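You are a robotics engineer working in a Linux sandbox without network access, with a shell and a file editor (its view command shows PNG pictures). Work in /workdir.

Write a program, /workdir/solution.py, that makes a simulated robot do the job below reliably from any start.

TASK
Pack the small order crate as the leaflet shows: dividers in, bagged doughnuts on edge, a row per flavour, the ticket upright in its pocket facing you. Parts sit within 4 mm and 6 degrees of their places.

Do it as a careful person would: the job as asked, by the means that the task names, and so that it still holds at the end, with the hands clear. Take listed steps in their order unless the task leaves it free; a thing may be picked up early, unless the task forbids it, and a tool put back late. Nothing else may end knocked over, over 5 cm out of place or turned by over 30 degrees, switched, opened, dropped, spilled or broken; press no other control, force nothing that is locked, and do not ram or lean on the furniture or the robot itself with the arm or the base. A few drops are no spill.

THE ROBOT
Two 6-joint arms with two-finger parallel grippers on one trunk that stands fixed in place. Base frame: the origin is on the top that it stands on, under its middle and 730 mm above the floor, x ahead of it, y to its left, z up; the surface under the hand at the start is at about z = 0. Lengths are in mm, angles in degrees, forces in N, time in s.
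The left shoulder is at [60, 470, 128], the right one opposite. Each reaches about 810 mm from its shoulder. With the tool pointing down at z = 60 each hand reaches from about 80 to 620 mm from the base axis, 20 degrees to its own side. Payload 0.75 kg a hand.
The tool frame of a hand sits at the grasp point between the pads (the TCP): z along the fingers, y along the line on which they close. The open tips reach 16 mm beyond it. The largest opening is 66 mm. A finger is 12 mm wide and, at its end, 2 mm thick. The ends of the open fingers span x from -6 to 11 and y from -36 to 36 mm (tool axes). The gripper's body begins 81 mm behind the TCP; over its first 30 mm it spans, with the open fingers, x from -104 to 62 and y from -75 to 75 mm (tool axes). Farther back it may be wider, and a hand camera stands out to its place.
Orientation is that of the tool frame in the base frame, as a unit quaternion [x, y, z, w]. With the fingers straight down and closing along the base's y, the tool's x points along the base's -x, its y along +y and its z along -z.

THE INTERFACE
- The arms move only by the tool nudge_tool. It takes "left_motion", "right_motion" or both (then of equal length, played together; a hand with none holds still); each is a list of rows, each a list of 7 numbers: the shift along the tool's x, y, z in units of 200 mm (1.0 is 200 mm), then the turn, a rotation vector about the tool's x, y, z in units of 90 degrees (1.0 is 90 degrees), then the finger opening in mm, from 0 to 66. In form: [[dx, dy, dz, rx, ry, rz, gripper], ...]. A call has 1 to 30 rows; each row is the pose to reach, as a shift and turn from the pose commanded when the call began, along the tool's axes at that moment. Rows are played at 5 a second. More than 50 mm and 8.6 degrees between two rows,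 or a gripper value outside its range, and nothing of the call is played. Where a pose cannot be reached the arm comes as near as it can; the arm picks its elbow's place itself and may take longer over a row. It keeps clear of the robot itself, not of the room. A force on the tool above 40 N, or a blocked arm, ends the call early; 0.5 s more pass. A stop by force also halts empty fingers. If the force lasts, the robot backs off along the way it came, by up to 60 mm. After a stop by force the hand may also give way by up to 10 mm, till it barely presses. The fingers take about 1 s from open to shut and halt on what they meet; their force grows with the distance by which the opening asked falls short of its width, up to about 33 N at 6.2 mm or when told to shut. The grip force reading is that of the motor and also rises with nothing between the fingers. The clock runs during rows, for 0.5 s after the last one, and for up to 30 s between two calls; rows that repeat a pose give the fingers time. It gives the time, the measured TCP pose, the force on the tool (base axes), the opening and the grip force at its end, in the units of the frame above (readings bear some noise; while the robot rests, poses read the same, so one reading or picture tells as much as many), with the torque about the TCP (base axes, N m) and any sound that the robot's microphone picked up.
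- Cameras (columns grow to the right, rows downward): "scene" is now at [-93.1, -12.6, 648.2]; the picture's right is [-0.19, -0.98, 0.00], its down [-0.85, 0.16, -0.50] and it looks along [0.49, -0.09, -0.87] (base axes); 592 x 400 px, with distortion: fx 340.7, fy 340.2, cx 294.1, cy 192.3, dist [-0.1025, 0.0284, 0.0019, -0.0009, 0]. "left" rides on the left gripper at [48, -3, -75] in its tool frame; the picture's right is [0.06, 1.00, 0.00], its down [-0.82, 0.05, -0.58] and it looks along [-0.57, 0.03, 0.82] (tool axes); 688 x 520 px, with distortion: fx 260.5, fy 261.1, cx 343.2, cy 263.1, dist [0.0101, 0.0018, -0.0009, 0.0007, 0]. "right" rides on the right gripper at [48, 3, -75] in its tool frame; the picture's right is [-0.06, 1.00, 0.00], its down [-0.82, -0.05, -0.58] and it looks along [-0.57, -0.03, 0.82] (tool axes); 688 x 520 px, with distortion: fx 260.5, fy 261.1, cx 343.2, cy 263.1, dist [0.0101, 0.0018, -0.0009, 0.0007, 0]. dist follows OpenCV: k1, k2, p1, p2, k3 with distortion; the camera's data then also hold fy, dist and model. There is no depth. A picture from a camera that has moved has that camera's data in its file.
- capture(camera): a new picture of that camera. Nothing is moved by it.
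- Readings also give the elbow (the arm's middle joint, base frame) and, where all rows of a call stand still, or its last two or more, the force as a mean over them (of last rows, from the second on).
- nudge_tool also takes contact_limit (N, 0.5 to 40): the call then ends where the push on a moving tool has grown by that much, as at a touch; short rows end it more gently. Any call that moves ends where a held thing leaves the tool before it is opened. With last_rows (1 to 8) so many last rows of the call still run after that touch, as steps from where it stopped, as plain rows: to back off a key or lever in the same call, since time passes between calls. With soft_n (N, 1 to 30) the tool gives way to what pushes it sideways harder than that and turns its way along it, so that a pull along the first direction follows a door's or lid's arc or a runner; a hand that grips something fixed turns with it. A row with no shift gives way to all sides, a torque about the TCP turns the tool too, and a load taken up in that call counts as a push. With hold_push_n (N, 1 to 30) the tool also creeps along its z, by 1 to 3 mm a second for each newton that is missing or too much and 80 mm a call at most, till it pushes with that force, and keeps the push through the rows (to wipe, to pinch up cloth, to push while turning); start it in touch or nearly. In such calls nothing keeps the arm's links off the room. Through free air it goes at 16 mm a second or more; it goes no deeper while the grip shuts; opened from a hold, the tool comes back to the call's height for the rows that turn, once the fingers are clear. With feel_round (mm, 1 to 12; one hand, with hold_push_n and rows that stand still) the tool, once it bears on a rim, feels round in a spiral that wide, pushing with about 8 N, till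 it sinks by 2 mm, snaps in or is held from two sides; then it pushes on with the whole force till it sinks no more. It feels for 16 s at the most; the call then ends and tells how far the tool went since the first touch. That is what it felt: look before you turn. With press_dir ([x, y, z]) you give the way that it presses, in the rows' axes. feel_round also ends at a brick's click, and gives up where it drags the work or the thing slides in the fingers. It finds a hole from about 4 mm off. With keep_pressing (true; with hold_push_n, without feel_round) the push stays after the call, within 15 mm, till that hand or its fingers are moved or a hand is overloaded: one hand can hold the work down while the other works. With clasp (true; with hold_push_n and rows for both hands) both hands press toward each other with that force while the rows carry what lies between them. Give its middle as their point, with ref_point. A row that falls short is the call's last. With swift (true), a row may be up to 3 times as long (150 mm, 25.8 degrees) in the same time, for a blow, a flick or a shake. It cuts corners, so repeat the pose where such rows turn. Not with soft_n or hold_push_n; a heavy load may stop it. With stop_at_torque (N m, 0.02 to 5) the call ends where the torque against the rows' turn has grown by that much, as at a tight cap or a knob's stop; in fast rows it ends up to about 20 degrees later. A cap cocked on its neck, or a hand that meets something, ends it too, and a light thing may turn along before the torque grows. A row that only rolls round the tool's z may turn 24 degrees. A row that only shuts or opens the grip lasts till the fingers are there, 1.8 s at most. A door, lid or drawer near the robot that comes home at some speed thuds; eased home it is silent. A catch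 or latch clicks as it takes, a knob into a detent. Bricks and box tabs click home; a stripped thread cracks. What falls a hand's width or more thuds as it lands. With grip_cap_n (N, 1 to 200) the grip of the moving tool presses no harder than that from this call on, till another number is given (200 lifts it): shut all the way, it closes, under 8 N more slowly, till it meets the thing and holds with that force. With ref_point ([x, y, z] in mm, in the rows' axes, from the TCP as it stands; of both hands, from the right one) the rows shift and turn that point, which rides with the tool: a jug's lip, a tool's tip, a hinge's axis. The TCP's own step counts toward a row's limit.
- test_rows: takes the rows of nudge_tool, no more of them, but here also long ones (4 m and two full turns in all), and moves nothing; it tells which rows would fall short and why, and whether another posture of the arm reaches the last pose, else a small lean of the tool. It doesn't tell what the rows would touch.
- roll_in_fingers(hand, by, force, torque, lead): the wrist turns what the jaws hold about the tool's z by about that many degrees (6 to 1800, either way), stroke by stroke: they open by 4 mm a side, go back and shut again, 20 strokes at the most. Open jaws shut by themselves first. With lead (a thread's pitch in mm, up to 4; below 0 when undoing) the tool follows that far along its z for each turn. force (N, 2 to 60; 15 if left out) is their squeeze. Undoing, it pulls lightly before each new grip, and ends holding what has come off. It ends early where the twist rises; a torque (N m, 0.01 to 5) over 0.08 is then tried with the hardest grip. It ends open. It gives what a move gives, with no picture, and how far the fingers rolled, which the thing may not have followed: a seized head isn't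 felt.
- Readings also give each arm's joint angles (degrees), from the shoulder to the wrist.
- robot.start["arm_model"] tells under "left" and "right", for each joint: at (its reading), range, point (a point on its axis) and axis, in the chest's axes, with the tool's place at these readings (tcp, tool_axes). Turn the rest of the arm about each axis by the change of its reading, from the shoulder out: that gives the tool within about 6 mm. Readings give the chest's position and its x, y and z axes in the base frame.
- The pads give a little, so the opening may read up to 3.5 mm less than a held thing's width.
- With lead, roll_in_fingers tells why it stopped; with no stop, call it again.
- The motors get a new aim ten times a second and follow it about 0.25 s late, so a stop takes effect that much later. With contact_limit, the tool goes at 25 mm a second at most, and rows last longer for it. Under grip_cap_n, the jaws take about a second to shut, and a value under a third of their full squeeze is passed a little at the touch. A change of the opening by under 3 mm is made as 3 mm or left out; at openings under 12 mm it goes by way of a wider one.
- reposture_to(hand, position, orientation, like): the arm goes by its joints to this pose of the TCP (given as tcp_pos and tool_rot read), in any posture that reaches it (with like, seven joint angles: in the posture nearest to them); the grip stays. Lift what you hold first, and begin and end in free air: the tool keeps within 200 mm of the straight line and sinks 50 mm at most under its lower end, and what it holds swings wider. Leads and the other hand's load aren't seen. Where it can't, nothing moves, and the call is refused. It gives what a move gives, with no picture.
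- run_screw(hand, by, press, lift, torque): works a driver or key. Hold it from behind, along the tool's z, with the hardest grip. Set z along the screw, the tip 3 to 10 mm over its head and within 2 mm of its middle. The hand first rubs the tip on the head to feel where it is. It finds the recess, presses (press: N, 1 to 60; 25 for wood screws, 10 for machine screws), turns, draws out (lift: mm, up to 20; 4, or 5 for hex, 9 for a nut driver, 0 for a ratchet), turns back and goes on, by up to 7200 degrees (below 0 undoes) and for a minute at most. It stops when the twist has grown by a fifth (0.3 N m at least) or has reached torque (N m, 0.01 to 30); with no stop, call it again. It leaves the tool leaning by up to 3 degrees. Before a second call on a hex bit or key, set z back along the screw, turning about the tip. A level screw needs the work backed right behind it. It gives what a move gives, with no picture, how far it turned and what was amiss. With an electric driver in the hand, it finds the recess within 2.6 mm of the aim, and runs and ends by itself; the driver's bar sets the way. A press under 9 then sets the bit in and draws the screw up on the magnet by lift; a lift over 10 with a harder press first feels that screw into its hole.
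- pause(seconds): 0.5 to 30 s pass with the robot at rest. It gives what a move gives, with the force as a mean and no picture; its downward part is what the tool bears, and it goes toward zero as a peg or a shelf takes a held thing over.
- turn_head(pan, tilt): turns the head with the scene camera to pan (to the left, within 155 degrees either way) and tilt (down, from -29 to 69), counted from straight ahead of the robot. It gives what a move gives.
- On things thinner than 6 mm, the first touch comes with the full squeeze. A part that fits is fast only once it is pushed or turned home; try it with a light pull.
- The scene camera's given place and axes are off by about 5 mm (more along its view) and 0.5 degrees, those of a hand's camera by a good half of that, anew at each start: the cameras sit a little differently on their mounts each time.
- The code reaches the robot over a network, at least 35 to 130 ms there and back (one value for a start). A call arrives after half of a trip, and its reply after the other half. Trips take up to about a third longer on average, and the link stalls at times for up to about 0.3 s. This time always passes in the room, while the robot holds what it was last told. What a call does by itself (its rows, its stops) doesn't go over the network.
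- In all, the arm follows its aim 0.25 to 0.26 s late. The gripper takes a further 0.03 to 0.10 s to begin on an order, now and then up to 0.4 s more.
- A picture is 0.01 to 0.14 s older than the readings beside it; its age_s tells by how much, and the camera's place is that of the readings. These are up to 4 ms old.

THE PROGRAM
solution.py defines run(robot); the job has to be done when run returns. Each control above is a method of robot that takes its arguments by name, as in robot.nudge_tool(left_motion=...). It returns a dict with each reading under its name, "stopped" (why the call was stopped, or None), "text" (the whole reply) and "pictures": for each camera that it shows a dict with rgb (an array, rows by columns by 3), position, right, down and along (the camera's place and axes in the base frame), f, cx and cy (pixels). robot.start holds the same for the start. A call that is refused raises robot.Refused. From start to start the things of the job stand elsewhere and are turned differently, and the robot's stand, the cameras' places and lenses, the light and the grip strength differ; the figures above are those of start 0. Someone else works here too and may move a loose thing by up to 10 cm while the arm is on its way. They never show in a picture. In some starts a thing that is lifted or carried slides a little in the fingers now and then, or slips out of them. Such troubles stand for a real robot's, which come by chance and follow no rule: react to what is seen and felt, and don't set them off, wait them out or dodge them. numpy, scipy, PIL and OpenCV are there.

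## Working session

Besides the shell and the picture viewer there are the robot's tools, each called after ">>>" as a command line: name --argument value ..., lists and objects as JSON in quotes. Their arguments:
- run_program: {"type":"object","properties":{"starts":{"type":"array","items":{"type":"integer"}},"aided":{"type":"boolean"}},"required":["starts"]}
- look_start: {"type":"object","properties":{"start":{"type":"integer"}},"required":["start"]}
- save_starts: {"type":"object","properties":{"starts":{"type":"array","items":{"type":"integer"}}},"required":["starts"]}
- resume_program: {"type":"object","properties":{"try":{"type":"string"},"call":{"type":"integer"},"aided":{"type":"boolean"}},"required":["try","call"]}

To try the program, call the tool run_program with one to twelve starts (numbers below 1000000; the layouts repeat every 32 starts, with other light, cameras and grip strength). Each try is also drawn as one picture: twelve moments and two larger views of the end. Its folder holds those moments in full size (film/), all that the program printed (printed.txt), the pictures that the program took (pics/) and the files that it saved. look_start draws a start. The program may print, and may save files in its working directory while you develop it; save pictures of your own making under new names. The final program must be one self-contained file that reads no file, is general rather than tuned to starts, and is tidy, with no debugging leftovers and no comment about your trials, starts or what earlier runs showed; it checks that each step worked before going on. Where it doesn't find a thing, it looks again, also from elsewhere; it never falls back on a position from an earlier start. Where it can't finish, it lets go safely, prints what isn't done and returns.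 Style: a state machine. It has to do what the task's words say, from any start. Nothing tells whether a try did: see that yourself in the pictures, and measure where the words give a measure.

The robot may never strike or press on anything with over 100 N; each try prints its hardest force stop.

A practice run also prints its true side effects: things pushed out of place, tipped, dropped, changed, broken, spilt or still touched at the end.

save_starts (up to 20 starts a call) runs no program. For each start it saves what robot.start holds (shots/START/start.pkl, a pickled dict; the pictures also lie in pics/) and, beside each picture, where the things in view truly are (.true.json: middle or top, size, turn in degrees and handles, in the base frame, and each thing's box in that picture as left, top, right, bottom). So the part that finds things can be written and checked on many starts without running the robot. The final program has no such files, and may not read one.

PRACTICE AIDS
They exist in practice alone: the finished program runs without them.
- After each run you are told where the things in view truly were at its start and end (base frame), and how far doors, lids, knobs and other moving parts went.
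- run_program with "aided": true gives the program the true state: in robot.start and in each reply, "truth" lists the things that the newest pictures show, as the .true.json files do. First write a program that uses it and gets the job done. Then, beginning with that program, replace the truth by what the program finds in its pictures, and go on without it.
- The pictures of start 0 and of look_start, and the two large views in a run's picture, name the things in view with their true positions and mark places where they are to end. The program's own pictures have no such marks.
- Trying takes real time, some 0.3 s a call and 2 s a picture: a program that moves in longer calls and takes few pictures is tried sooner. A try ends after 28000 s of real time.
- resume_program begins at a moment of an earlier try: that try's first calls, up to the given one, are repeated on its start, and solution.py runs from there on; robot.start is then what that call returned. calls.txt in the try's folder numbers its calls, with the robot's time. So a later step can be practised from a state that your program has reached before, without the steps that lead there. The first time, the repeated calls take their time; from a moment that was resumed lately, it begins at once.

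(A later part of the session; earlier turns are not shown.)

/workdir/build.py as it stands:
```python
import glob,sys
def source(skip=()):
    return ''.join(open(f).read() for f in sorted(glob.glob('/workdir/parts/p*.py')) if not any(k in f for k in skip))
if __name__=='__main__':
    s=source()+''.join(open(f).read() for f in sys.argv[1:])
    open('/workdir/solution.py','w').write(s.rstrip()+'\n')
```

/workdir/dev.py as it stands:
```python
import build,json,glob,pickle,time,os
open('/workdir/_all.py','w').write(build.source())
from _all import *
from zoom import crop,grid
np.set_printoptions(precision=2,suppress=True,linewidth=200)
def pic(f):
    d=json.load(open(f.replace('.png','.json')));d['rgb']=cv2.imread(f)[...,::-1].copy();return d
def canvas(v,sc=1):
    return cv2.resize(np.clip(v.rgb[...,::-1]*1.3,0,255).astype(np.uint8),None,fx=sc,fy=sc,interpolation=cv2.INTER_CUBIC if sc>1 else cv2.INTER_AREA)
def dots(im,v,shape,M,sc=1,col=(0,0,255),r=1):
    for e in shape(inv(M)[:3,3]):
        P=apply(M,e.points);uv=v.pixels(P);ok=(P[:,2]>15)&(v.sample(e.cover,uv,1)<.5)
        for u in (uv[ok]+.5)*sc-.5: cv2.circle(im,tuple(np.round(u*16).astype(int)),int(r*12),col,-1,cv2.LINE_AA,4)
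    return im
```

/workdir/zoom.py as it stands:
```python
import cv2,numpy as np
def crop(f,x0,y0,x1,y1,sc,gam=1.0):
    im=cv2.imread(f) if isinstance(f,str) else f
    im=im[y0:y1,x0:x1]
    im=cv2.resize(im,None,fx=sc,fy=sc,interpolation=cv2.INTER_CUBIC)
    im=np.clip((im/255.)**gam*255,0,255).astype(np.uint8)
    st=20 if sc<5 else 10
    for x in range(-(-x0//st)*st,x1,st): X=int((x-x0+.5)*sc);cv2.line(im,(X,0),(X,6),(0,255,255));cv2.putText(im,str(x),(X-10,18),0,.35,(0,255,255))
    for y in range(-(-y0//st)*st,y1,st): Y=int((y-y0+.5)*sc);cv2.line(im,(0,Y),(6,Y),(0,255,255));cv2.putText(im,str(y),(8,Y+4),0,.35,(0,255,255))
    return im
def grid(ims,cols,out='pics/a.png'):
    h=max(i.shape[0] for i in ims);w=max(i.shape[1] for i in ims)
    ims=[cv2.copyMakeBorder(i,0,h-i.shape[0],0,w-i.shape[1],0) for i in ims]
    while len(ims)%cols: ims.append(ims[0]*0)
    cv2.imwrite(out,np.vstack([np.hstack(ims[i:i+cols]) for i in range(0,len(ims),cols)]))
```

```bash
cd /workdir && ls && ls runs/011_start2 && cat runs/011_start2/notes.txt | cut -c1-220
```

```text
__pycache__
_all.py
build.py
cal.pkl
campose.pkl
cfit.py
cfit2.py
cfit3.py
cfit4.py
dev.py
devlib.py
dn.pkl
fr.py
geo.py
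kin.py
lay.py
mont.py
parts
pics
plotlay.py
poses0.pkl
poses1.pkl
poses2.pkl
rep.py
runs
shots
solution.py
start0
t_arm.py
t_cal.py
t_cal2.py
t_cal3.py
t_crate.py
t_dn0.py
t_dn1.py
t_dn2.py
t_dn3.py
t_dn4.py
t_dn5.py
t_dv0.py
t_ekf.py
t_fing.py
t_fr.py
t_glob.py
t_gr.py
t_o.py
t_plan.py
t_room.py
t_scene.py
t_scene2.py
t_tk.py
t_top.py
t_tr.py
t_wall.py
topv.py
tri.py
world.pkl
x_arm.py
x_dev.py
zoom.py
calls.txt
film
film.png
log.pkl
notes.txt
pics
printed.txt
solution.py
[11] crate scene 0.59 [-0.7 -0.2  4.  -0.2  0.1 -0. ]
[13] fingers 0.90
[13] crate right 0.76 [ 8.9 -3.7 -1.3 -0.7 -0.2  2. ]
[15] fingers 0.92
[15] crate right 0.74 [ 0.9 -0.8  1.   0.  -0.3 -0.1]
[17] fingers 0.92
[17] crate right 0.71 [-0.7 -1.5  0.  -0.2  0.1  0.1]
[20] fingers 0.85
[20] crate left 0.66 [18.  -4.  -3.   0.3 -1.7  1.9]
[22] fingers 0.90
[22] crate left 0.67 [ 1.7 -0.8 -0.7  0.5 -0.3  0.3]
[24] fingers 0.92
[24] crate left 0.71 [-0.7  2.1  0.6  0.4 -0.1 -0.2]
[24] pocket -5.461085
[24] plan divider [ 299.7 -512.5] right lean 0 True cost 0.0 the left divider true-err [-1.4  3.5  0.  -0.2] tilt 0
[28] part 0.89 [-0.  -4.4  0.2 -0.1  0.  -0.2] true-err [-1.5 -1.   0.2 -0.4] tilt 0
[30] part 0.87 [-0.  -0.1  0.6 -0.  -0.  -0.1] true-err [-1.5 -1.1  0.6 -0.5] tilt 0
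  reply nudge_tool {'left_mean force': [1.55, -0.18, 0.52], 'right_mean force': [-0.22, -0.3, 0.03]}
[35] grasp 2.8
[40] crate right 0.84 [ 0.  -0.4 -0.9  0.   0.1 -0. ]
[40] held 0.55 [-0.3  0.1 -1.3 -0.1  1.   0. ] true-err [ 0.4 -0.2 -0.7 -0.1] tilt 0
[44] hover [-0.9  0.5 -1.1 -0.  -0.1 -0.1]
[45] entered True [-0.4  0.1 58.9  0.1 -0.1 -0.1] w 2.8
[46] seated True [ 0.  -0.7  0.5  0.1 -0.1 -0.1] w 2.8
  reply nudge_tool {'left_mean force': [0.98, 0.16, 0.19], 'right_mean force': [1.08, 2.62, 0.38]}
[51] crate right 0.78 [-0.2  0.1 -0.1  0.   0.  -0. ]
[51] check 0.83 [-0.2 -0.3 -0.1 -0.   0.  -0.1] true-err [-0.5  0.5 -0.8  0. ] tilt 0
[51] plan divider [ 300.5 -472.5] right lean 0 True cost 0.0 the right divider true-err [-1.6  3.4  0.  -0.2] tilt 0
[54] part 0.79 [ 0.2 -4.1  0.2 -0.3 -0.  -0.2] true-err [-1.4 -0.6  0.2 -0.4] tilt 0
[56] part 0.89 [-0.5  0.2 -0.2  0.   0.  -0. ] true-err [-1.9 -0.4 -0.2 -0.4] tilt 0
  reply nudge_tool {'left_mean force': [0.38, -0.06, -0.05], 'right_mean force': [-1.17, 0.43, -0.16]}
[61] grasp 2.8
[65] crate right 0.75 [ 0.4 -0.6 -0.1 -0.  -0.  -0. ]
[65] held 0.42 [-0.2  0.1 -0.6 -0.   0.3  0.1] true-err [-0.4 -0.3 -1.1 -0.2] tilt 0
[67] hover [-0.1 -0.   1.6  0.1 -0.  -0.1]
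[68] entered True [ 0.1 -0.2 59.4  0.3 -0.  -0.1] w 2.8
[69] seated True [ 0.5 -0.4  0.9  0.1 -0.  -0.1] w 2.8
  reply nudge_tool {'left_mean force': [0.34, -0.06, 0.28], 'right_mean force': [-0.58, -0.6, -0.82]}
[74] crate right 0.74 [-0.5 -0.3 -0.  -0.   0.  -0. ]
[74] check 0.86 [ 0.1 -0.5 -0.1  0.   0.  -0. ] true-err [-0.6  0.6 -0.7  0. ] tilt 0
[74] plan strawberry [270.5 139.2] left lean 0 True cost 0.0 the near strawberry doughnut true-err [ 4.2  0.5  0.  -1.2] tilt 0
[78] part 0.52 [-5.3 -2.8  0.1 -0.   0.   2.3] true-err [-1.2 -2.1  0.1  1. ] tilt 0
[80] part 0.45 [-0.7 -0.3  0.1 -0.   0.   0.1] true-err [-1.9 -2.5  0.1  1.1] tilt 0
  reply nudge_tool {'left_mean force': [0.01, 0.38, 0.04], 'right_mean force': [1.36, -0.14, 0.31]}
[85] grasp 40.8
[90] crate left 0.69 [0.1 2.6 0.6 0.1 0.1 0. ]
[90] held 0.41 [-0.4  0.  -0.6  0.  -0.3 -0. ] true-err [2.3 1.  0.8 0.9] tilt 1
[94] hover [ 0.1 -0.1 -1.7 -0.1  0.2 -0.1]
[95] entered True [-0.7 -0.4 63.2 -0.2  0.1 -0.1] w 40.8
[96] seated True [ 0.6 -0.4  0.8 -0.1 -0.3 -0.1] w 40.8
  reply nudge_tool {'left_mean force': [1.42, -3.64, 0.34], 'right_mean force': [0.45, -0.02, -0.03]}
[101] crate left 0.71 [-0.2  0.7  0.4 -0.   0.  -0. ]
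[101] check 0.48 [-1.1 -1.2  0.  -0.   0.   0. ] true-err [ 2.   0.6 -0.5  0. ] tilt 0
[101] plan strawberry [447.9 339.2] left lean 0 True cost 0.0 the middle strawberry doughnut true-err [ 6.3 -0.8  0.  -0.2] tilt 0
[104] part 0.51 [-13.2  -2.9   0.1  -0.    0.    0.8] true-err [-7.  -3.6  0.1  0.6] tilt 0
[106] part 0.49 [-1.1  0.1 -0.1 -0.  -0.  -0.2] true-err [-8.  -3.6 -0.1  0.3] tilt 0
  reply nudge_tool {'left_mean force': [-0.32, 0.0, -0.26], 'right_mean force': [0.47, 0.03, 0.17]}
[111] grasp 40.8
[116] crate left 0.69 [ 0.6 -0.6  0.6 -0.1  0.   0. ]
[116] held 0.45 [ 0.8  0.  -1.1  0.  -2.  -0. ] true-err [ 0.4  0.4  2.9 -0. ] tilt 2
[118] hover [ 0.6  0.1 -0.4 -0.  -0.1 -0. ]
[119] entered True [-0.5 -0.5 67.9 -0.  -0.1 -0. ] w 40.8
[120] seated True [ 1.  -0.   0.3  0.4 -0.3 -0.1] w 41.0
  reply nudge_tool {'left_mean force': [1.42, -2.11, 0.65], 'right_mean force': [0.16, 0.26, 0.19]}
[125] crate left 0.71 [ 0.7  0.   0.5 -0.1  0.  -0. ]
[125] check 0.49 [ 0.2 -0.6 -0.  -0.  -0.  -0.3] true-err [ 0.1  0.5 -0.4  0. ] tilt 0
[125] plan strawberry [158.2 -28.2] left lean 10 True cost 0.1 the far strawberry doughnut true-err [-1.2 -0.2  0.   1.1] tilt 0
[127] part 0.59 [ 0.9  0.3 -0.   0.  -0.  -0.3] true-err [-0.3  0.2 -0.   0.8] tilt 0
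[129] part 0.50 [-1.   0.3  0.2  0.  -0.   0.1] true-err [-1.3  0.5  0.2  0.9] tilt 0
  reply nudge_tool {'left_mean force': [0.29, -0.39, -0.26], 'right_mean force': [0.11, 0.14, -0.06]}
[134] grasp 40.8
[138] crate left 0.64 [ 0.8 -0.6  0.6 -0.1 -0.  -0. ]
[138] held 0.39 [-0.7  0.   0.9  0.  -0.6  0. ] true-err [ 0.2 -0.7 -2.6  0.9] tilt 0
[144] hover [-0.2 -0.3 -1.4 -0.4 -0.3 -0.1]
[145] entered True [-0.3  0.7 66.6 -0.  -0.1  0. ] w 40.8
[147] seated True [-0.7  0.9 -2.   0.2  0.2  0.1] w 40.8
  reply nudge_tool {'left_mean force': [-1.24, 0.97, -1.04], 'right_mean force': [0.03, 0.03, 0.28]}
[152] crate left 0.62 [ 0.7 -0.3  0.5 -0.1 -0.  -0.1]
[152] check 0.58 [-0.7 -1.5 -0.1 -0.  -0.   0.5] true-err [ 1.1  1.4 -0.4 -0. ] tilt 0
[152] plan chocolate [ 193.6 -389.7] right lean 0 True cost 0.0 the far chocolate doughnut true-err [-4.1 -4.3  0.   0.8] tilt 0
[155] part 0.63 [ 1.6  4.8  0.1  0.  -0.  -2.1] true-err [-2.6  0.5  0.1 -1.3] tilt 0
[157] part 0.50 [ 0.5 -0.7  0.1 -0.  -0.  -0.2] true-err [-2.1 -0.2  0.1 -1.5] tilt 0
  reply nudge_tool {'left_mean force': [1.24, -0.17, 0.8], 'right_mean force': [-0.88, -0.1, -0.25]}
[162] grasp 40.8
[167] crate right 0.77 [-2.4 -0.3  0.1 -0.   0.1  0.1]
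[167] held 0.34 [ 0.4  0.   0.2  0.  -0.6 -0. ] true-err [-0.6 -0.6 -1.1 -0.1] tilt 1
[169] hover [ 0.6 -0.1 -2.8 -0.1 -0.3 -0.1]
[170] entered True [-0.7  1.2 69.4  0.1  0.3 -0.1] w 40.8
[171] seated True [ 0.5  0.9  0.9  0.1  0.1 -0.1] w 40.8
  reply nudge_tool {'left_mean force': [0.68, -0.06, 0.11], 'right_mean force': [1.33, 1.62, -0.3]}
[176] crate right 0.80 [-0.2 -0.2  0.3 -0.   0.   0. ]
[176] check 0.42 [ 0.1  0.3  0.  -0.  -0.  -0.5] true-err [-0.  -1.6 -0.5 -0. ] tilt 0
[176] plan chocolate [213.2 350.1] left lean -12 True cost 0.3 the near chocolate doughnut true-err [ 3.2  2.4  0.  -3.7] tilt 0
[180] part 0.56 [-6.3 -7.8  0.1 -0.  -0.   2.1] true-err [-3.6 -4.9  0.1 -1.6] tilt 0
[182] part 0.52 [-1.4 -0.3  0.3 -0.  -0.   0.7] true-err [-5.  -5.2  0.3 -0.9] tilt 0
  reply nudge_tool {'left_mean force': [-0.06, -0.01, -0.35], 'right_mean force': [1.48, 0.06, 0.7]}
[187] grasp 40.8
[192] crate left 0.65 [ 0.3 -0.4  0.1 -0.   0.  -0.2]
[192] held 0.40 [-2.1 -0.  -0.2 -0.   1.8  0. ] true-err [ 0.4  0.5  0.9 -0.1] tilt 1
[198] hover [-0.3  1.6  0.2 -0.1  0.1  0.1]
[199] entered True [ 0.6  1.2 70.9  0.2 -0.1  0.3] w 40.8
[200] seated True [ 1.  -1.2 -0.4  0.  -0.5 -0.1] w 40.8
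  reply nudge_tool {'left_mean force': [-0.22, 0.39, -0.27], 'right_mean force': [0.58, 0.25, 0.22]}
[205] crate left 0.68 [-0.1  0.2  0.  -0.1  0.  -0. ]
[205] check 0.52 [-0.8 -0.8  0.  -0.   0.   0. ] true-err [ 0.9  0.5 -0.7 -0. ] tilt 0
[205] plan chocolate [142.7 176.1] left lean 20 True cost 0.3 the middle chocolate doughnut true-err [-2.2 -1.9  0.  -5.3] tilt 0
[207] part 0.57 [ 6.9 -3.2  0.2 -0.   0.   4.7] true-err [ 4.3 -5.7  0.2 -0.5] tilt 0
[209] part 0.52 [-0.7  0.   0.2  0.   0.  -0.4] true-err [ 3.6 -5.6  0.2 -0.9] tilt 0
  reply nudge_tool {'left_mean force': [-0.17, 0.46, -0.48], 'right_mean force': [0.42, 0.04, 0.08]}
[214] grasp 40.8
[219] crate left 0.60 [ 0.5 -0.9 -0.  -0.  -0.   0.2]
[219] held 0.36 [-0.7 -0.   1.1 -0.   1.   0. ] true-err [ 1.3  1.  -1.3  0.1] tilt 1
[221] hover [-0.5  0.6 -2.5 -0.1  0.4  0.2]
[222] entered True [-0.3  0.9 69.4 -0.   0.1  0.3] w 40.8
[223] seated True [ 0.8 -0.5 -0.8 -0.1  0.1 -0. ] w 40.8
  reply nudge_tool {'left_mean force': [-0.39, 1.18, -0.05], 'right_mean force': [0.13, 0.07, -0.11]}
[228] crate left 0.70 [-0.2 -0.5  0.1 -0.   0.  -0.1]
[228] check 0.38 [-1.3 -0.2 -0.  -0.  -0.   0.1] true-err [ 1.9 -0.6 -0.6 -1. ] tilt 0
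[228] plan pineapple [ 462.1 -254.7] right lean 0 True cost 0.0 the middle pineapple doughnut true-err [ 3.   3.3  0.  -1.6] tilt 0
[231] part 0.57 [-6.7 -2.9 -0.  -0.   0.   2.2] true-err [-3.7  0.6 -0.   0.6] tilt 0
[233] part 0.49 [-0.  -0.2  0.1 -0.   0.   0.6] true-err [-3.8  0.4  0.1  1.2] tilt 0
  reply nudge_tool {'left_mean force': [1.52, -0.02, 0.37], 'right_mean force': [-0.92, -0.64, -0.3]}
[238] grasp 40.8
[243] crate right 0.75 [-1.3  0.7  0.3  0.   0.   0.1]
[243] held 0.37 [-0.4  0.  -0.   0.   0.7 -0. ] true-err [-0.4  0.2 -1.7  1.2] tilt 0
[245] hover [ 0.  -0.1 -0.   0.1 -0.1  0.2]
[246] entered True [-0.1 -0.3 66.4  0.1 -0.1  0.2] w 40.8
[247] seated True [-0.8  0.9 -0.8  0.2  0.   0.2] w 40.8
  reply nudge_tool {'left_mean force': [0.8, 0.09, 0.17], 'right_mean force': [-0.36, -0.27, -0.61]}
[252] crate right 0.77 [-0.1  0.3  0.3  0.   0.   0. ]
[252] check 0.48 [-1.   0.5  0.   0.   0.   0. ] true-err [ 1.  -0.5 -0.5  0. ] tilt 0
[252] plan pineapple [ 136.5 -260. ] right lean 0 True cost 0.0 the far pineapple doughnut true-err [ 1.   4.6  0.  -3.3] tilt 0
[254] part 0.61 [-1.7 -3.3 -0.2 -0.  -0.   3.8] true-err [-0.9  1.5 -0.2  0.5] tilt 0
[256] part 0.61 [ 0.1 -0.6 -0.2  0.  -0.  -0.4] true-err [-0.8  0.9 -0.2  0.1] tilt 0
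  reply nudge_tool {'left_mean force': [0.54, 0.13, 0.07], 'right_mean force': [-0.01, -0.11, 0.04]}
[261] grasp 40.8
[265] crate right 0.74 [ 0.1 -0.1  0.2 -0.   0.   0. ]
[265] held 0.46 [ 0.4 -0.   0.4 -0.  -1.3  0. ] true-err [ 0.1 -0.8  0.3  0.2] tilt 0
[267] hover [-1.   0.1 -1.2 -0.1  0.1  0. ]
[268] entered True [-0.4  0.5 67.2  0.1  0.3  0. ] w 40.8
[269] seated True [-0.6  1.1  0.7  0.1  0.3  0. ] w 40.8
  reply nudge_tool {'left_mean force': [0.5, -0.07, 0.29], 'right_mean force': [-1.69, -1.06, -0.77]}
[274] crate right 0.78 [ 0.3  0.1  0.4 -0.   0.  -0. ]
[274] check 0.62 [-0.6  0.5 -0.   0.  -0.  -0.4] true-err [ 1.  -0.5 -0.4  0. ] tilt 0
[274] plan pineapple [562.3 198.7] left lean 30 True cost 2.6 the near pineapple doughnut true-err [ 0.4  4.8  0.  -2.2] tilt 0
[277] part 0.54 [  2.4 -11.2   0.3  -0.   -0.    3.3] true-err [ 2.4 -6.5  0.3  1.1] tilt 0
[279] part 0.32 [-0.2 -0.8 -0.1 -0.   0.  -0.2] true-err [ 2.2 -7.4 -0.1  0.9] tilt 0
Traceback (most recent call last):
  File "solution.py", line 1465, in run
    try: _run(spy)
         ~~~~^^^^^
  File "solution.py", line 1415, in run
    state = getattr(job, state)()
  File "solution.py", line 1317, in grasp
    raise Trouble(f"the {part.kind.name} is not where it was")
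<run_path>.Trouble: the pineapple is not where it was
```

```bash
cd /workdir && wc -l parts/*.py x_dev.py dev.py build.py && cat parts/p8_job.py
```

```text
   91 parts/p1_geometry.py
  109 parts/p2_kinematics.py
  220 parts/p3_vision.py
  131 parts/p4_shapes.py
  124 parts/p5_search.py
  281 parts/p6_plan.py
  134 parts/p7_arm.py
  327 parts/p8_job.py
   51 x_dev.py
   14 dev.py
    6 build.py
 1488 total
# ---------------------------------------------------------------------------- the job

HOME = np.array([0.0, -20, 95, 0, 75, 0])
TUCKED = np.array([-10.0, 90, 0, 100])
HEAD_TURNS = ((0, 60), (42, 58), (-42, 58))


class Job:
    """The states of the job. Each is a method that returns the name of the next."""

    def __init__(self, robot):
        self.robot = robot
        self.balances = {camera: Balance() for camera in ("scene", *SIDES)}
        pictures = robot.start["pictures"]
        self.calibration = Calibration({side: inv(reading_of(robot.start, side)) @ View(side, pictures[side], self.balances[side]).stated
                                        for side in SIDES})
        self.arms = {side: Arm(robot, side, self.calibration) for side in SIDES}
        self.views, self.clutter = [], None
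        self.crate = Part(KINDS["crate"], None)
        self.parts, self.fixtures, self.packed = [], [], []
        self.plan = self.grip = None

    # ------------------------------------------------------------------ knowing and seeing

    @property
    def arm(self):
        return self.arms[self.plan.side]

    @property
    def load(self):
        return NO_LOAD if self.grip is None else load_of(self.plan.part.kind, self.grip)

    def bodies(self, without=None):
        loose = [(part.kind.body, part.pose) for part in [self.crate] + self.parts if part is not without]
        return self.fixtures + loose + [(place.kind.body, self.crate.pose @ place.pose) for place in self.packed]

    def planner(self, without=None):
        if without is None and self.grip is not None:
            without = self.plan.part
        return Planner(self.calibration, Room(self.clutter, self.bodies(without)))

    def open_places(self):
        """The empty places of the first step of the leaflet that has any."""
        steps = ([place for place in step if not any(place is other for other in self.packed)] for step in STEPS)
        return next((places for places in steps if places), [])

    def look(self, camera):
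        picture = self.robot.capture(camera=camera)["pictures"][camera]
        return self.calibration.correct(View(camera, picture, self.balances[camera]))

    def look_around(self):
        views = []
        for pan, tilt in HEAD_TURNS:
            self.robot.turn_head(pan=pan, tilt=tilt)
            views.append(self.look("scene"))
        return views

    def see_fingers(self, view, opening):
        """Learns from the fingers how the camera sits on the hand."""
        expected = self.calibration.expect(lambda: inv(self.calibration.mount(view.camera)), spread(0.1, 0.1, 0.1, 0.02, 0.02, 0.02))
        found = fit(view, finger_shape(opening), *expected[:2])
        self.note("fingers", view, found)
        if found.share > 0.4:
            self.calibration.learn(expected, found)

    def see_crate(self, view, least, rounds=2):
        """Learns from the crate; gives its pose as this view has it, or None if it does not show."""
        def model():
            return inv(self.calibration.camera(view)) @ self.calibration.crate()

        lever = carry(inv(model()))
        expected = self.calibration.expect(model, lever @ Calibration.UNMODELLED @ lever.T)
        found = fit(view, crate_shape, *expected[:2], crate_outline, rounds)
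        self.note("crate", view, found, expected[0])
        if found.share < least:
            return None
        self.calibration.learn(expected, found)
        self.crate.pose = self.calibration.crate()
        return self.calibration.correct(view).pose @ found.pose

    def see_part(self, view, part, sigma, sigma_yaw):
        """Corrects the pose of a part that stands on the table; tells whether it showed."""
        if part is self.crate:
            self.calibration.loosen_crate(1, 0.4)
            return self.see_crate(view, 0.45) is not None
        shape = ticket_in_block_shape if part.kind.name == "ticket" else part.kind.shape
        found = locate(view, shape, part.pose, on_table(sigma, sigma_yaw), rounds=3)
        self.note("part", view, found, part.pose)
        if found.share > 0.35:
            part.pose = upright(found.pose, part.pose[2, 3])
        return found.share > 0.35

    def see_held(self, view):
        """Corrects how the part sits in the fingers."""
        kind, mount = self.plan.part.kind, self.calibration.mount(view.camera)
        lever = carry(self.grip @ frame(PINCH))
        doubt = lever @ spread(3, 0.2, 2, 0.3, 3, 0.3) @ lever.T
        found = fit(view, kind.shape, inv(self.grip @ mount), doubt)
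        self.note("held", view, found, inv(self.grip @ mount))

    def map_table(self):
        """Finds the loose things in the views, and how high the rest may be."""
        views = [self.calibration.correct(view) for view in self.views]

        def poses(finder, *arguments, apart):
            fits = distinct([found for view in views for found in finder(view, *arguments)], apart)
            return [found.pose for found in fits if not covers(self.crate.kind.body, self.crate.pose, found.pose)]

        trays = poses(find_trays, self.crate.pose, apart=160)
        self.fixtures, self.parts = [(TRAY, pose) for pose in trays], []
        for flavour in FLAVOURS:
            self.parts += [Part(KINDS[flavour], upright(pose, 36 + TRAY[0, 2] * any(covers(TRAY, tray, pose) for tray in trays)))
                           for pose in poses(find_doughnuts, flavour, apart=35)]
        for pose in poses(find_tickets, apart=60)[:1]:
            self.parts.append(Part(KINDS["ticket"], pose if wrap(yaw_of(pose)) < 0 else pose @ HALF_TURN))
            self.fixtures.append((TICKET_BLOCK, pose))
        count = 2 - sum(place.kind.name == "divider" for place in self.packed)
        for pose in poses(find_dividers, count, apart=60)[:1] if count else []:
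            self.parts += [Part(KINDS["divider"], pose @ shift(y=offset)) for offset in divider_offsets(count)]
            self.fixtures.append((DIVIDER_HOLDER, pose))
        self.clutter = clutter_of(views, self.bodies())

    # ------------------------------------------------------------------ moving

    def go(self, side, joints):
        """Moves an arm through the open, once the other is out of its way."""
        for arm, end in [(other, HOME) for other in self.arms.values() if other.side != side] + [(self.arms[side], joints)]:
            if abs(arm.goal - end).max() > 0.5:
                arm.travel(self.planner().route(arm.side, arm.goal, end, self.load if arm.side == side else NO_LOAD))

    def go_to(self, side, tool):
        self.go(side, self.calibration.joints(side, tool))

    def go_above(self, tool, rise):
        cost, high = self.planner().above(self.plan.side, tool, rise, self.load)
        if high is None:
            raise Trouble("the place is out of reach")
        self.go_to(self.plan.side, high)

    def withdraw(self, rise):
        """Goes straight up from between things, then on to the height for carrying."""
        start = self.calibration.tool(self.plan.side, self.arm.goal)
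        self.arm.glide(shift(z=35) @ start, 5, free=False)
        cost, high = self.planner().above(self.plan.side, start, rise, self.load)
        self.arm.glide(high, 12)

    def viewpoint(self, side, tilt, roll):
        """A pose from which a hand's camera has the whole crate before it."""
        middle = apply(self.crate.pose, 40 * Z)
        way, planner = middle - SHOULDERS[side], self.planner()
        base = frame(middle) @ turn(2, np.arctan2(way[1], way[0]) / RAD) @ turn(0, tilt)
        poses = [(lean, base @ turn(1, -lean) @ DOWN @ turn(2, roll) @ shift(25, 0, -190)) for lean in range(-10, 65, 5)]
        return min(poses, key=lambda pair: (pair[0] / 30) ** 2 + planner.strain_at(side, pair[1]))[1]

    # ------------------------------------------------------------------ the states

    def start(self):
        for arm in self.arms.values():
            arm.travel([np.r_[arm.goal[0], TUCKED, arm.goal[5]], HOME])
        self.views = self.look_around()
        crate = next((pose for pose in map(find_crate, self.views) if pose is not None), None)
        if crate is None:
            raise Trouble("the crate is not in sight")
        self.calibration.set_crate(crate, 12, 1.5)
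        self.crate.pose = crate
        self.see_crate(self.views[0], 0.3)
        self.clutter = clutter_of(self.views, self.bodies())
        return "calibrate"

    def calibrate(self):
        """Each hand looks at its fingers and, from three sides, at the crate."""
        pocket = 0
        for side in sorted(SIDES, key=lambda side: gap(frame(SHOULDERS[side]), self.crate.pose)):
            for tilt, roll, opening in ((0, 0, 66), (14, 50, 41), (-14, -50, 54)):
                self.arms[side].opening = opening
                self.go_to(side, self.viewpoint(side, tilt, roll))
                view = self.look(side)
                self.see_fingers(view, self.arms[side].width)
                seen = self.see_crate(view, 0.5, 9)
                if seen is None:
                    raise Trouble(f"the {side} camera does not make out the crate")
                pocket += sum(sign * shown(view, "blue", seen, (0, sign * 101, 71), (30, 1.5, 1)) for sign in (1, -1))
                self.views.append(view)
        self.note("pocket", None, pocket)
        self.calibration.state[Calibration.CRATE][2] += 180 * (pocket < 0)
        self.crate.pose = self.calibration.crate()
        self.map_table()
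        return "choose"

    def choose(self):
        places = self.open_places()
        if not places:
            return "finish"
        if abs(wrap(yaw_of(self.crate.pose) - POCKET_FAR)) > 15:
            tickets = [part for part in self.parts if part.kind.name == "ticket"]
            self.plan = self.planner(self.crate).turning(self.crate, tickets)
        else:
            parts = [part for part in self.parts if part.kind is places[0].kind]
            if not parts:
                raise Trouble(f"no {places[0].kind.name} is in sight")
            self.plan = self.planner().next_move(parts, places, self.crate.pose)
        self.note("plan", None, self.plan)
        if self.plan.cost > HOPELESS:
            raise Trouble("no arm can make the next move")
        return "approach"

    def approach(self):
        """Looks at the part from above; plans anew if it is not as it was thought to be."""
        part, hold = self.plan.part, self.plan.hold
        before = part.pose
        self.arm.opening = part.kind.opening
        self.go_above(part.pose @ hold.tool, rise_of(part.kind, part.pose))
        if not self.see_part(self.look(self.plan.side), part, 7, 10):
            raise Trouble(f"the {part.kind.name} is not where it was")
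        if gap(before, part.pose) > 20 or abs(between(before, part.pose)[5]) > 12:
            return "choose"
        return "grasp"

    def grasp(self):
        part, hold, arm = self.plan.part, self.plan.hold, self.arm
        fingers = [(PINCH[0], side * (part.kind.opening / 2 + 6), -4, 6) for side in (-1, 1)]
        fingers = np.c_[apply(part.pose @ hold.tool, np.array(fingers)[:, :3]), (6, 6)]
        if self.planner(part).room.clearance(fingers) < 6:
            arm.opening = min(part.kind.opening, part.kind.width + 9)
        arm.glide(shift(z=45) @ part.pose @ hold.tool, 12)
        if not self.see_part(self.look(arm.side), part, 2, 3):
            raise Trouble(f"the {part.kind.name} is not where it was")
        arm.settle(shift(z=30) @ part.pose @ hold.tool)
        if not arm.lower(part.pose @ hold.tool, 3):
            raise Trouble(f"the fingers landed on the {part.kind.name}")
        arm.rest()
        width = arm.grip(0, part.kind.force)
        self.note("grasp", None, width)
        if not part.kind.width / 2 - 0.7 < width < part.kind.width + 6:
            raise Trouble(f"the fingers missed the {part.kind.name}")
        self.grip = hold.tool @ moved(between(part.pose @ hold.tool, arm.tool) * ([1, 0, 1, 0, 1, 0] if hold.square else 1))
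        self.withdraw(rise_of(part.kind, part.pose))
        return "align" if self.plan.place else "set_down"

    def set_down(self):
        part, goal, arm = self.plan.part, self.plan.goal, self.arm
        self.go_above(goal @ self.grip, rise_of(part.kind, goal))
        self.note("carried", None, None)
        arm.glide(shift(z=25) @ goal @ self.grip, 10)
        arm.lower(goal @ self.grip, 1)
        arm.rest()
        part.pose = upright(arm.tool @ inv(self.grip), goal[2, 3])
        arm.grip(part.kind.opening)
        self.grip = None
        self.withdraw(rise_of(part.kind, goal))
        if part is self.crate:
            self.calibration.set_crate(part.pose, 5, 3)
            self.go_to(arm.side, self.viewpoint(arm.side, 0, 0))
            if self.see_crate(self.look(arm.side), 0.5, 6) is None:
                raise Trouble("the crate is not where it was put")
        return "choose"

    def align(self):
        """Brings the part just over its place, as the hand's camera sees the two."""
        place, arm, kind = self.plan.place, self.arm, self.plan.part.kind
        seat = min((place.pose @ side for side in kind.turns), key=lambda pose: abs(between(self.plan.goal, self.crate.pose @ pose)[5]))
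        self.go_to(arm.side, shift(z=rise_of(kind, seat)) @ self.crate.pose @ seat @ self.grip)
        view = self.look(arm.side)
        self.calibration.loosen_crate(1.5, 0.6)
        crate = self.see_crate(view, 0.4, 3)
        if crate is None:
            raise Trouble("the crate is not where it was")
        self.see_held(view)
        self.seat = crate @ seat
        return "insert"

    def insert(self):
        place, arm, kind = self.plan.place, self.arm, self.plan.part.kind
        depth = place.mouth - place.pose[2, 3] - kind.body[:, 2].min()

        def tool(height):
            return self.seat @ shift(z=height) @ self.grip

        for _ in range(3):
            arm.settle(tool(depth + 7))
            miss = change_of(inv(self.seat @ shift(z=depth + 7)) @ arm.tool @ inv(self.grip))
            if abs(miss[1]) < 0.7 and abs(miss[0]) < 1.5:
                break
        self.note("hover", None, miss)
        entered = arm.lower(tool(depth - 7), 3.5)
        self.note("entered", None, entered)
        seated = entered and arm.lower(tool(0), 1.5)
        self.note("seated", None, seated)
        if not seated:
            arm.rest()
            arm.glide(tool(depth + 20), 5, free=False)
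            self.tries = getattr(self, "tries", 0) + 1
            if self.tries > 8:
                raise Trouble("does not go in")
            return "align"
        arm.rest()
        arm.grip(max(kind.width + 6, 14))
        self.parts.remove(self.plan.part)
        self.packed.append(place)
        self.grip = None
        self.withdraw(75)
        return "check"

    def check(self):
        view, place = self.look(self.plan.side), self.plan.place
        self.calibration.loosen_crate(1.5, 0.6)
        crate = self.see_crate(view, 0.4, 3)
        if crate is not None:
            found = locate(view, place.kind.shape, crate @ place.pose, on_table(2, 3))
            self.note("check", view, found, crate @ place.pose)
        return "choose"

    def finish(self):
        for side in SIDES:
            self.go(side, HOME)
        return None

    def note(self, *arguments):
        pass


def run(robot):
    job, state = Job(robot), "start"
    while state:
        state = getattr(job, state)()
```

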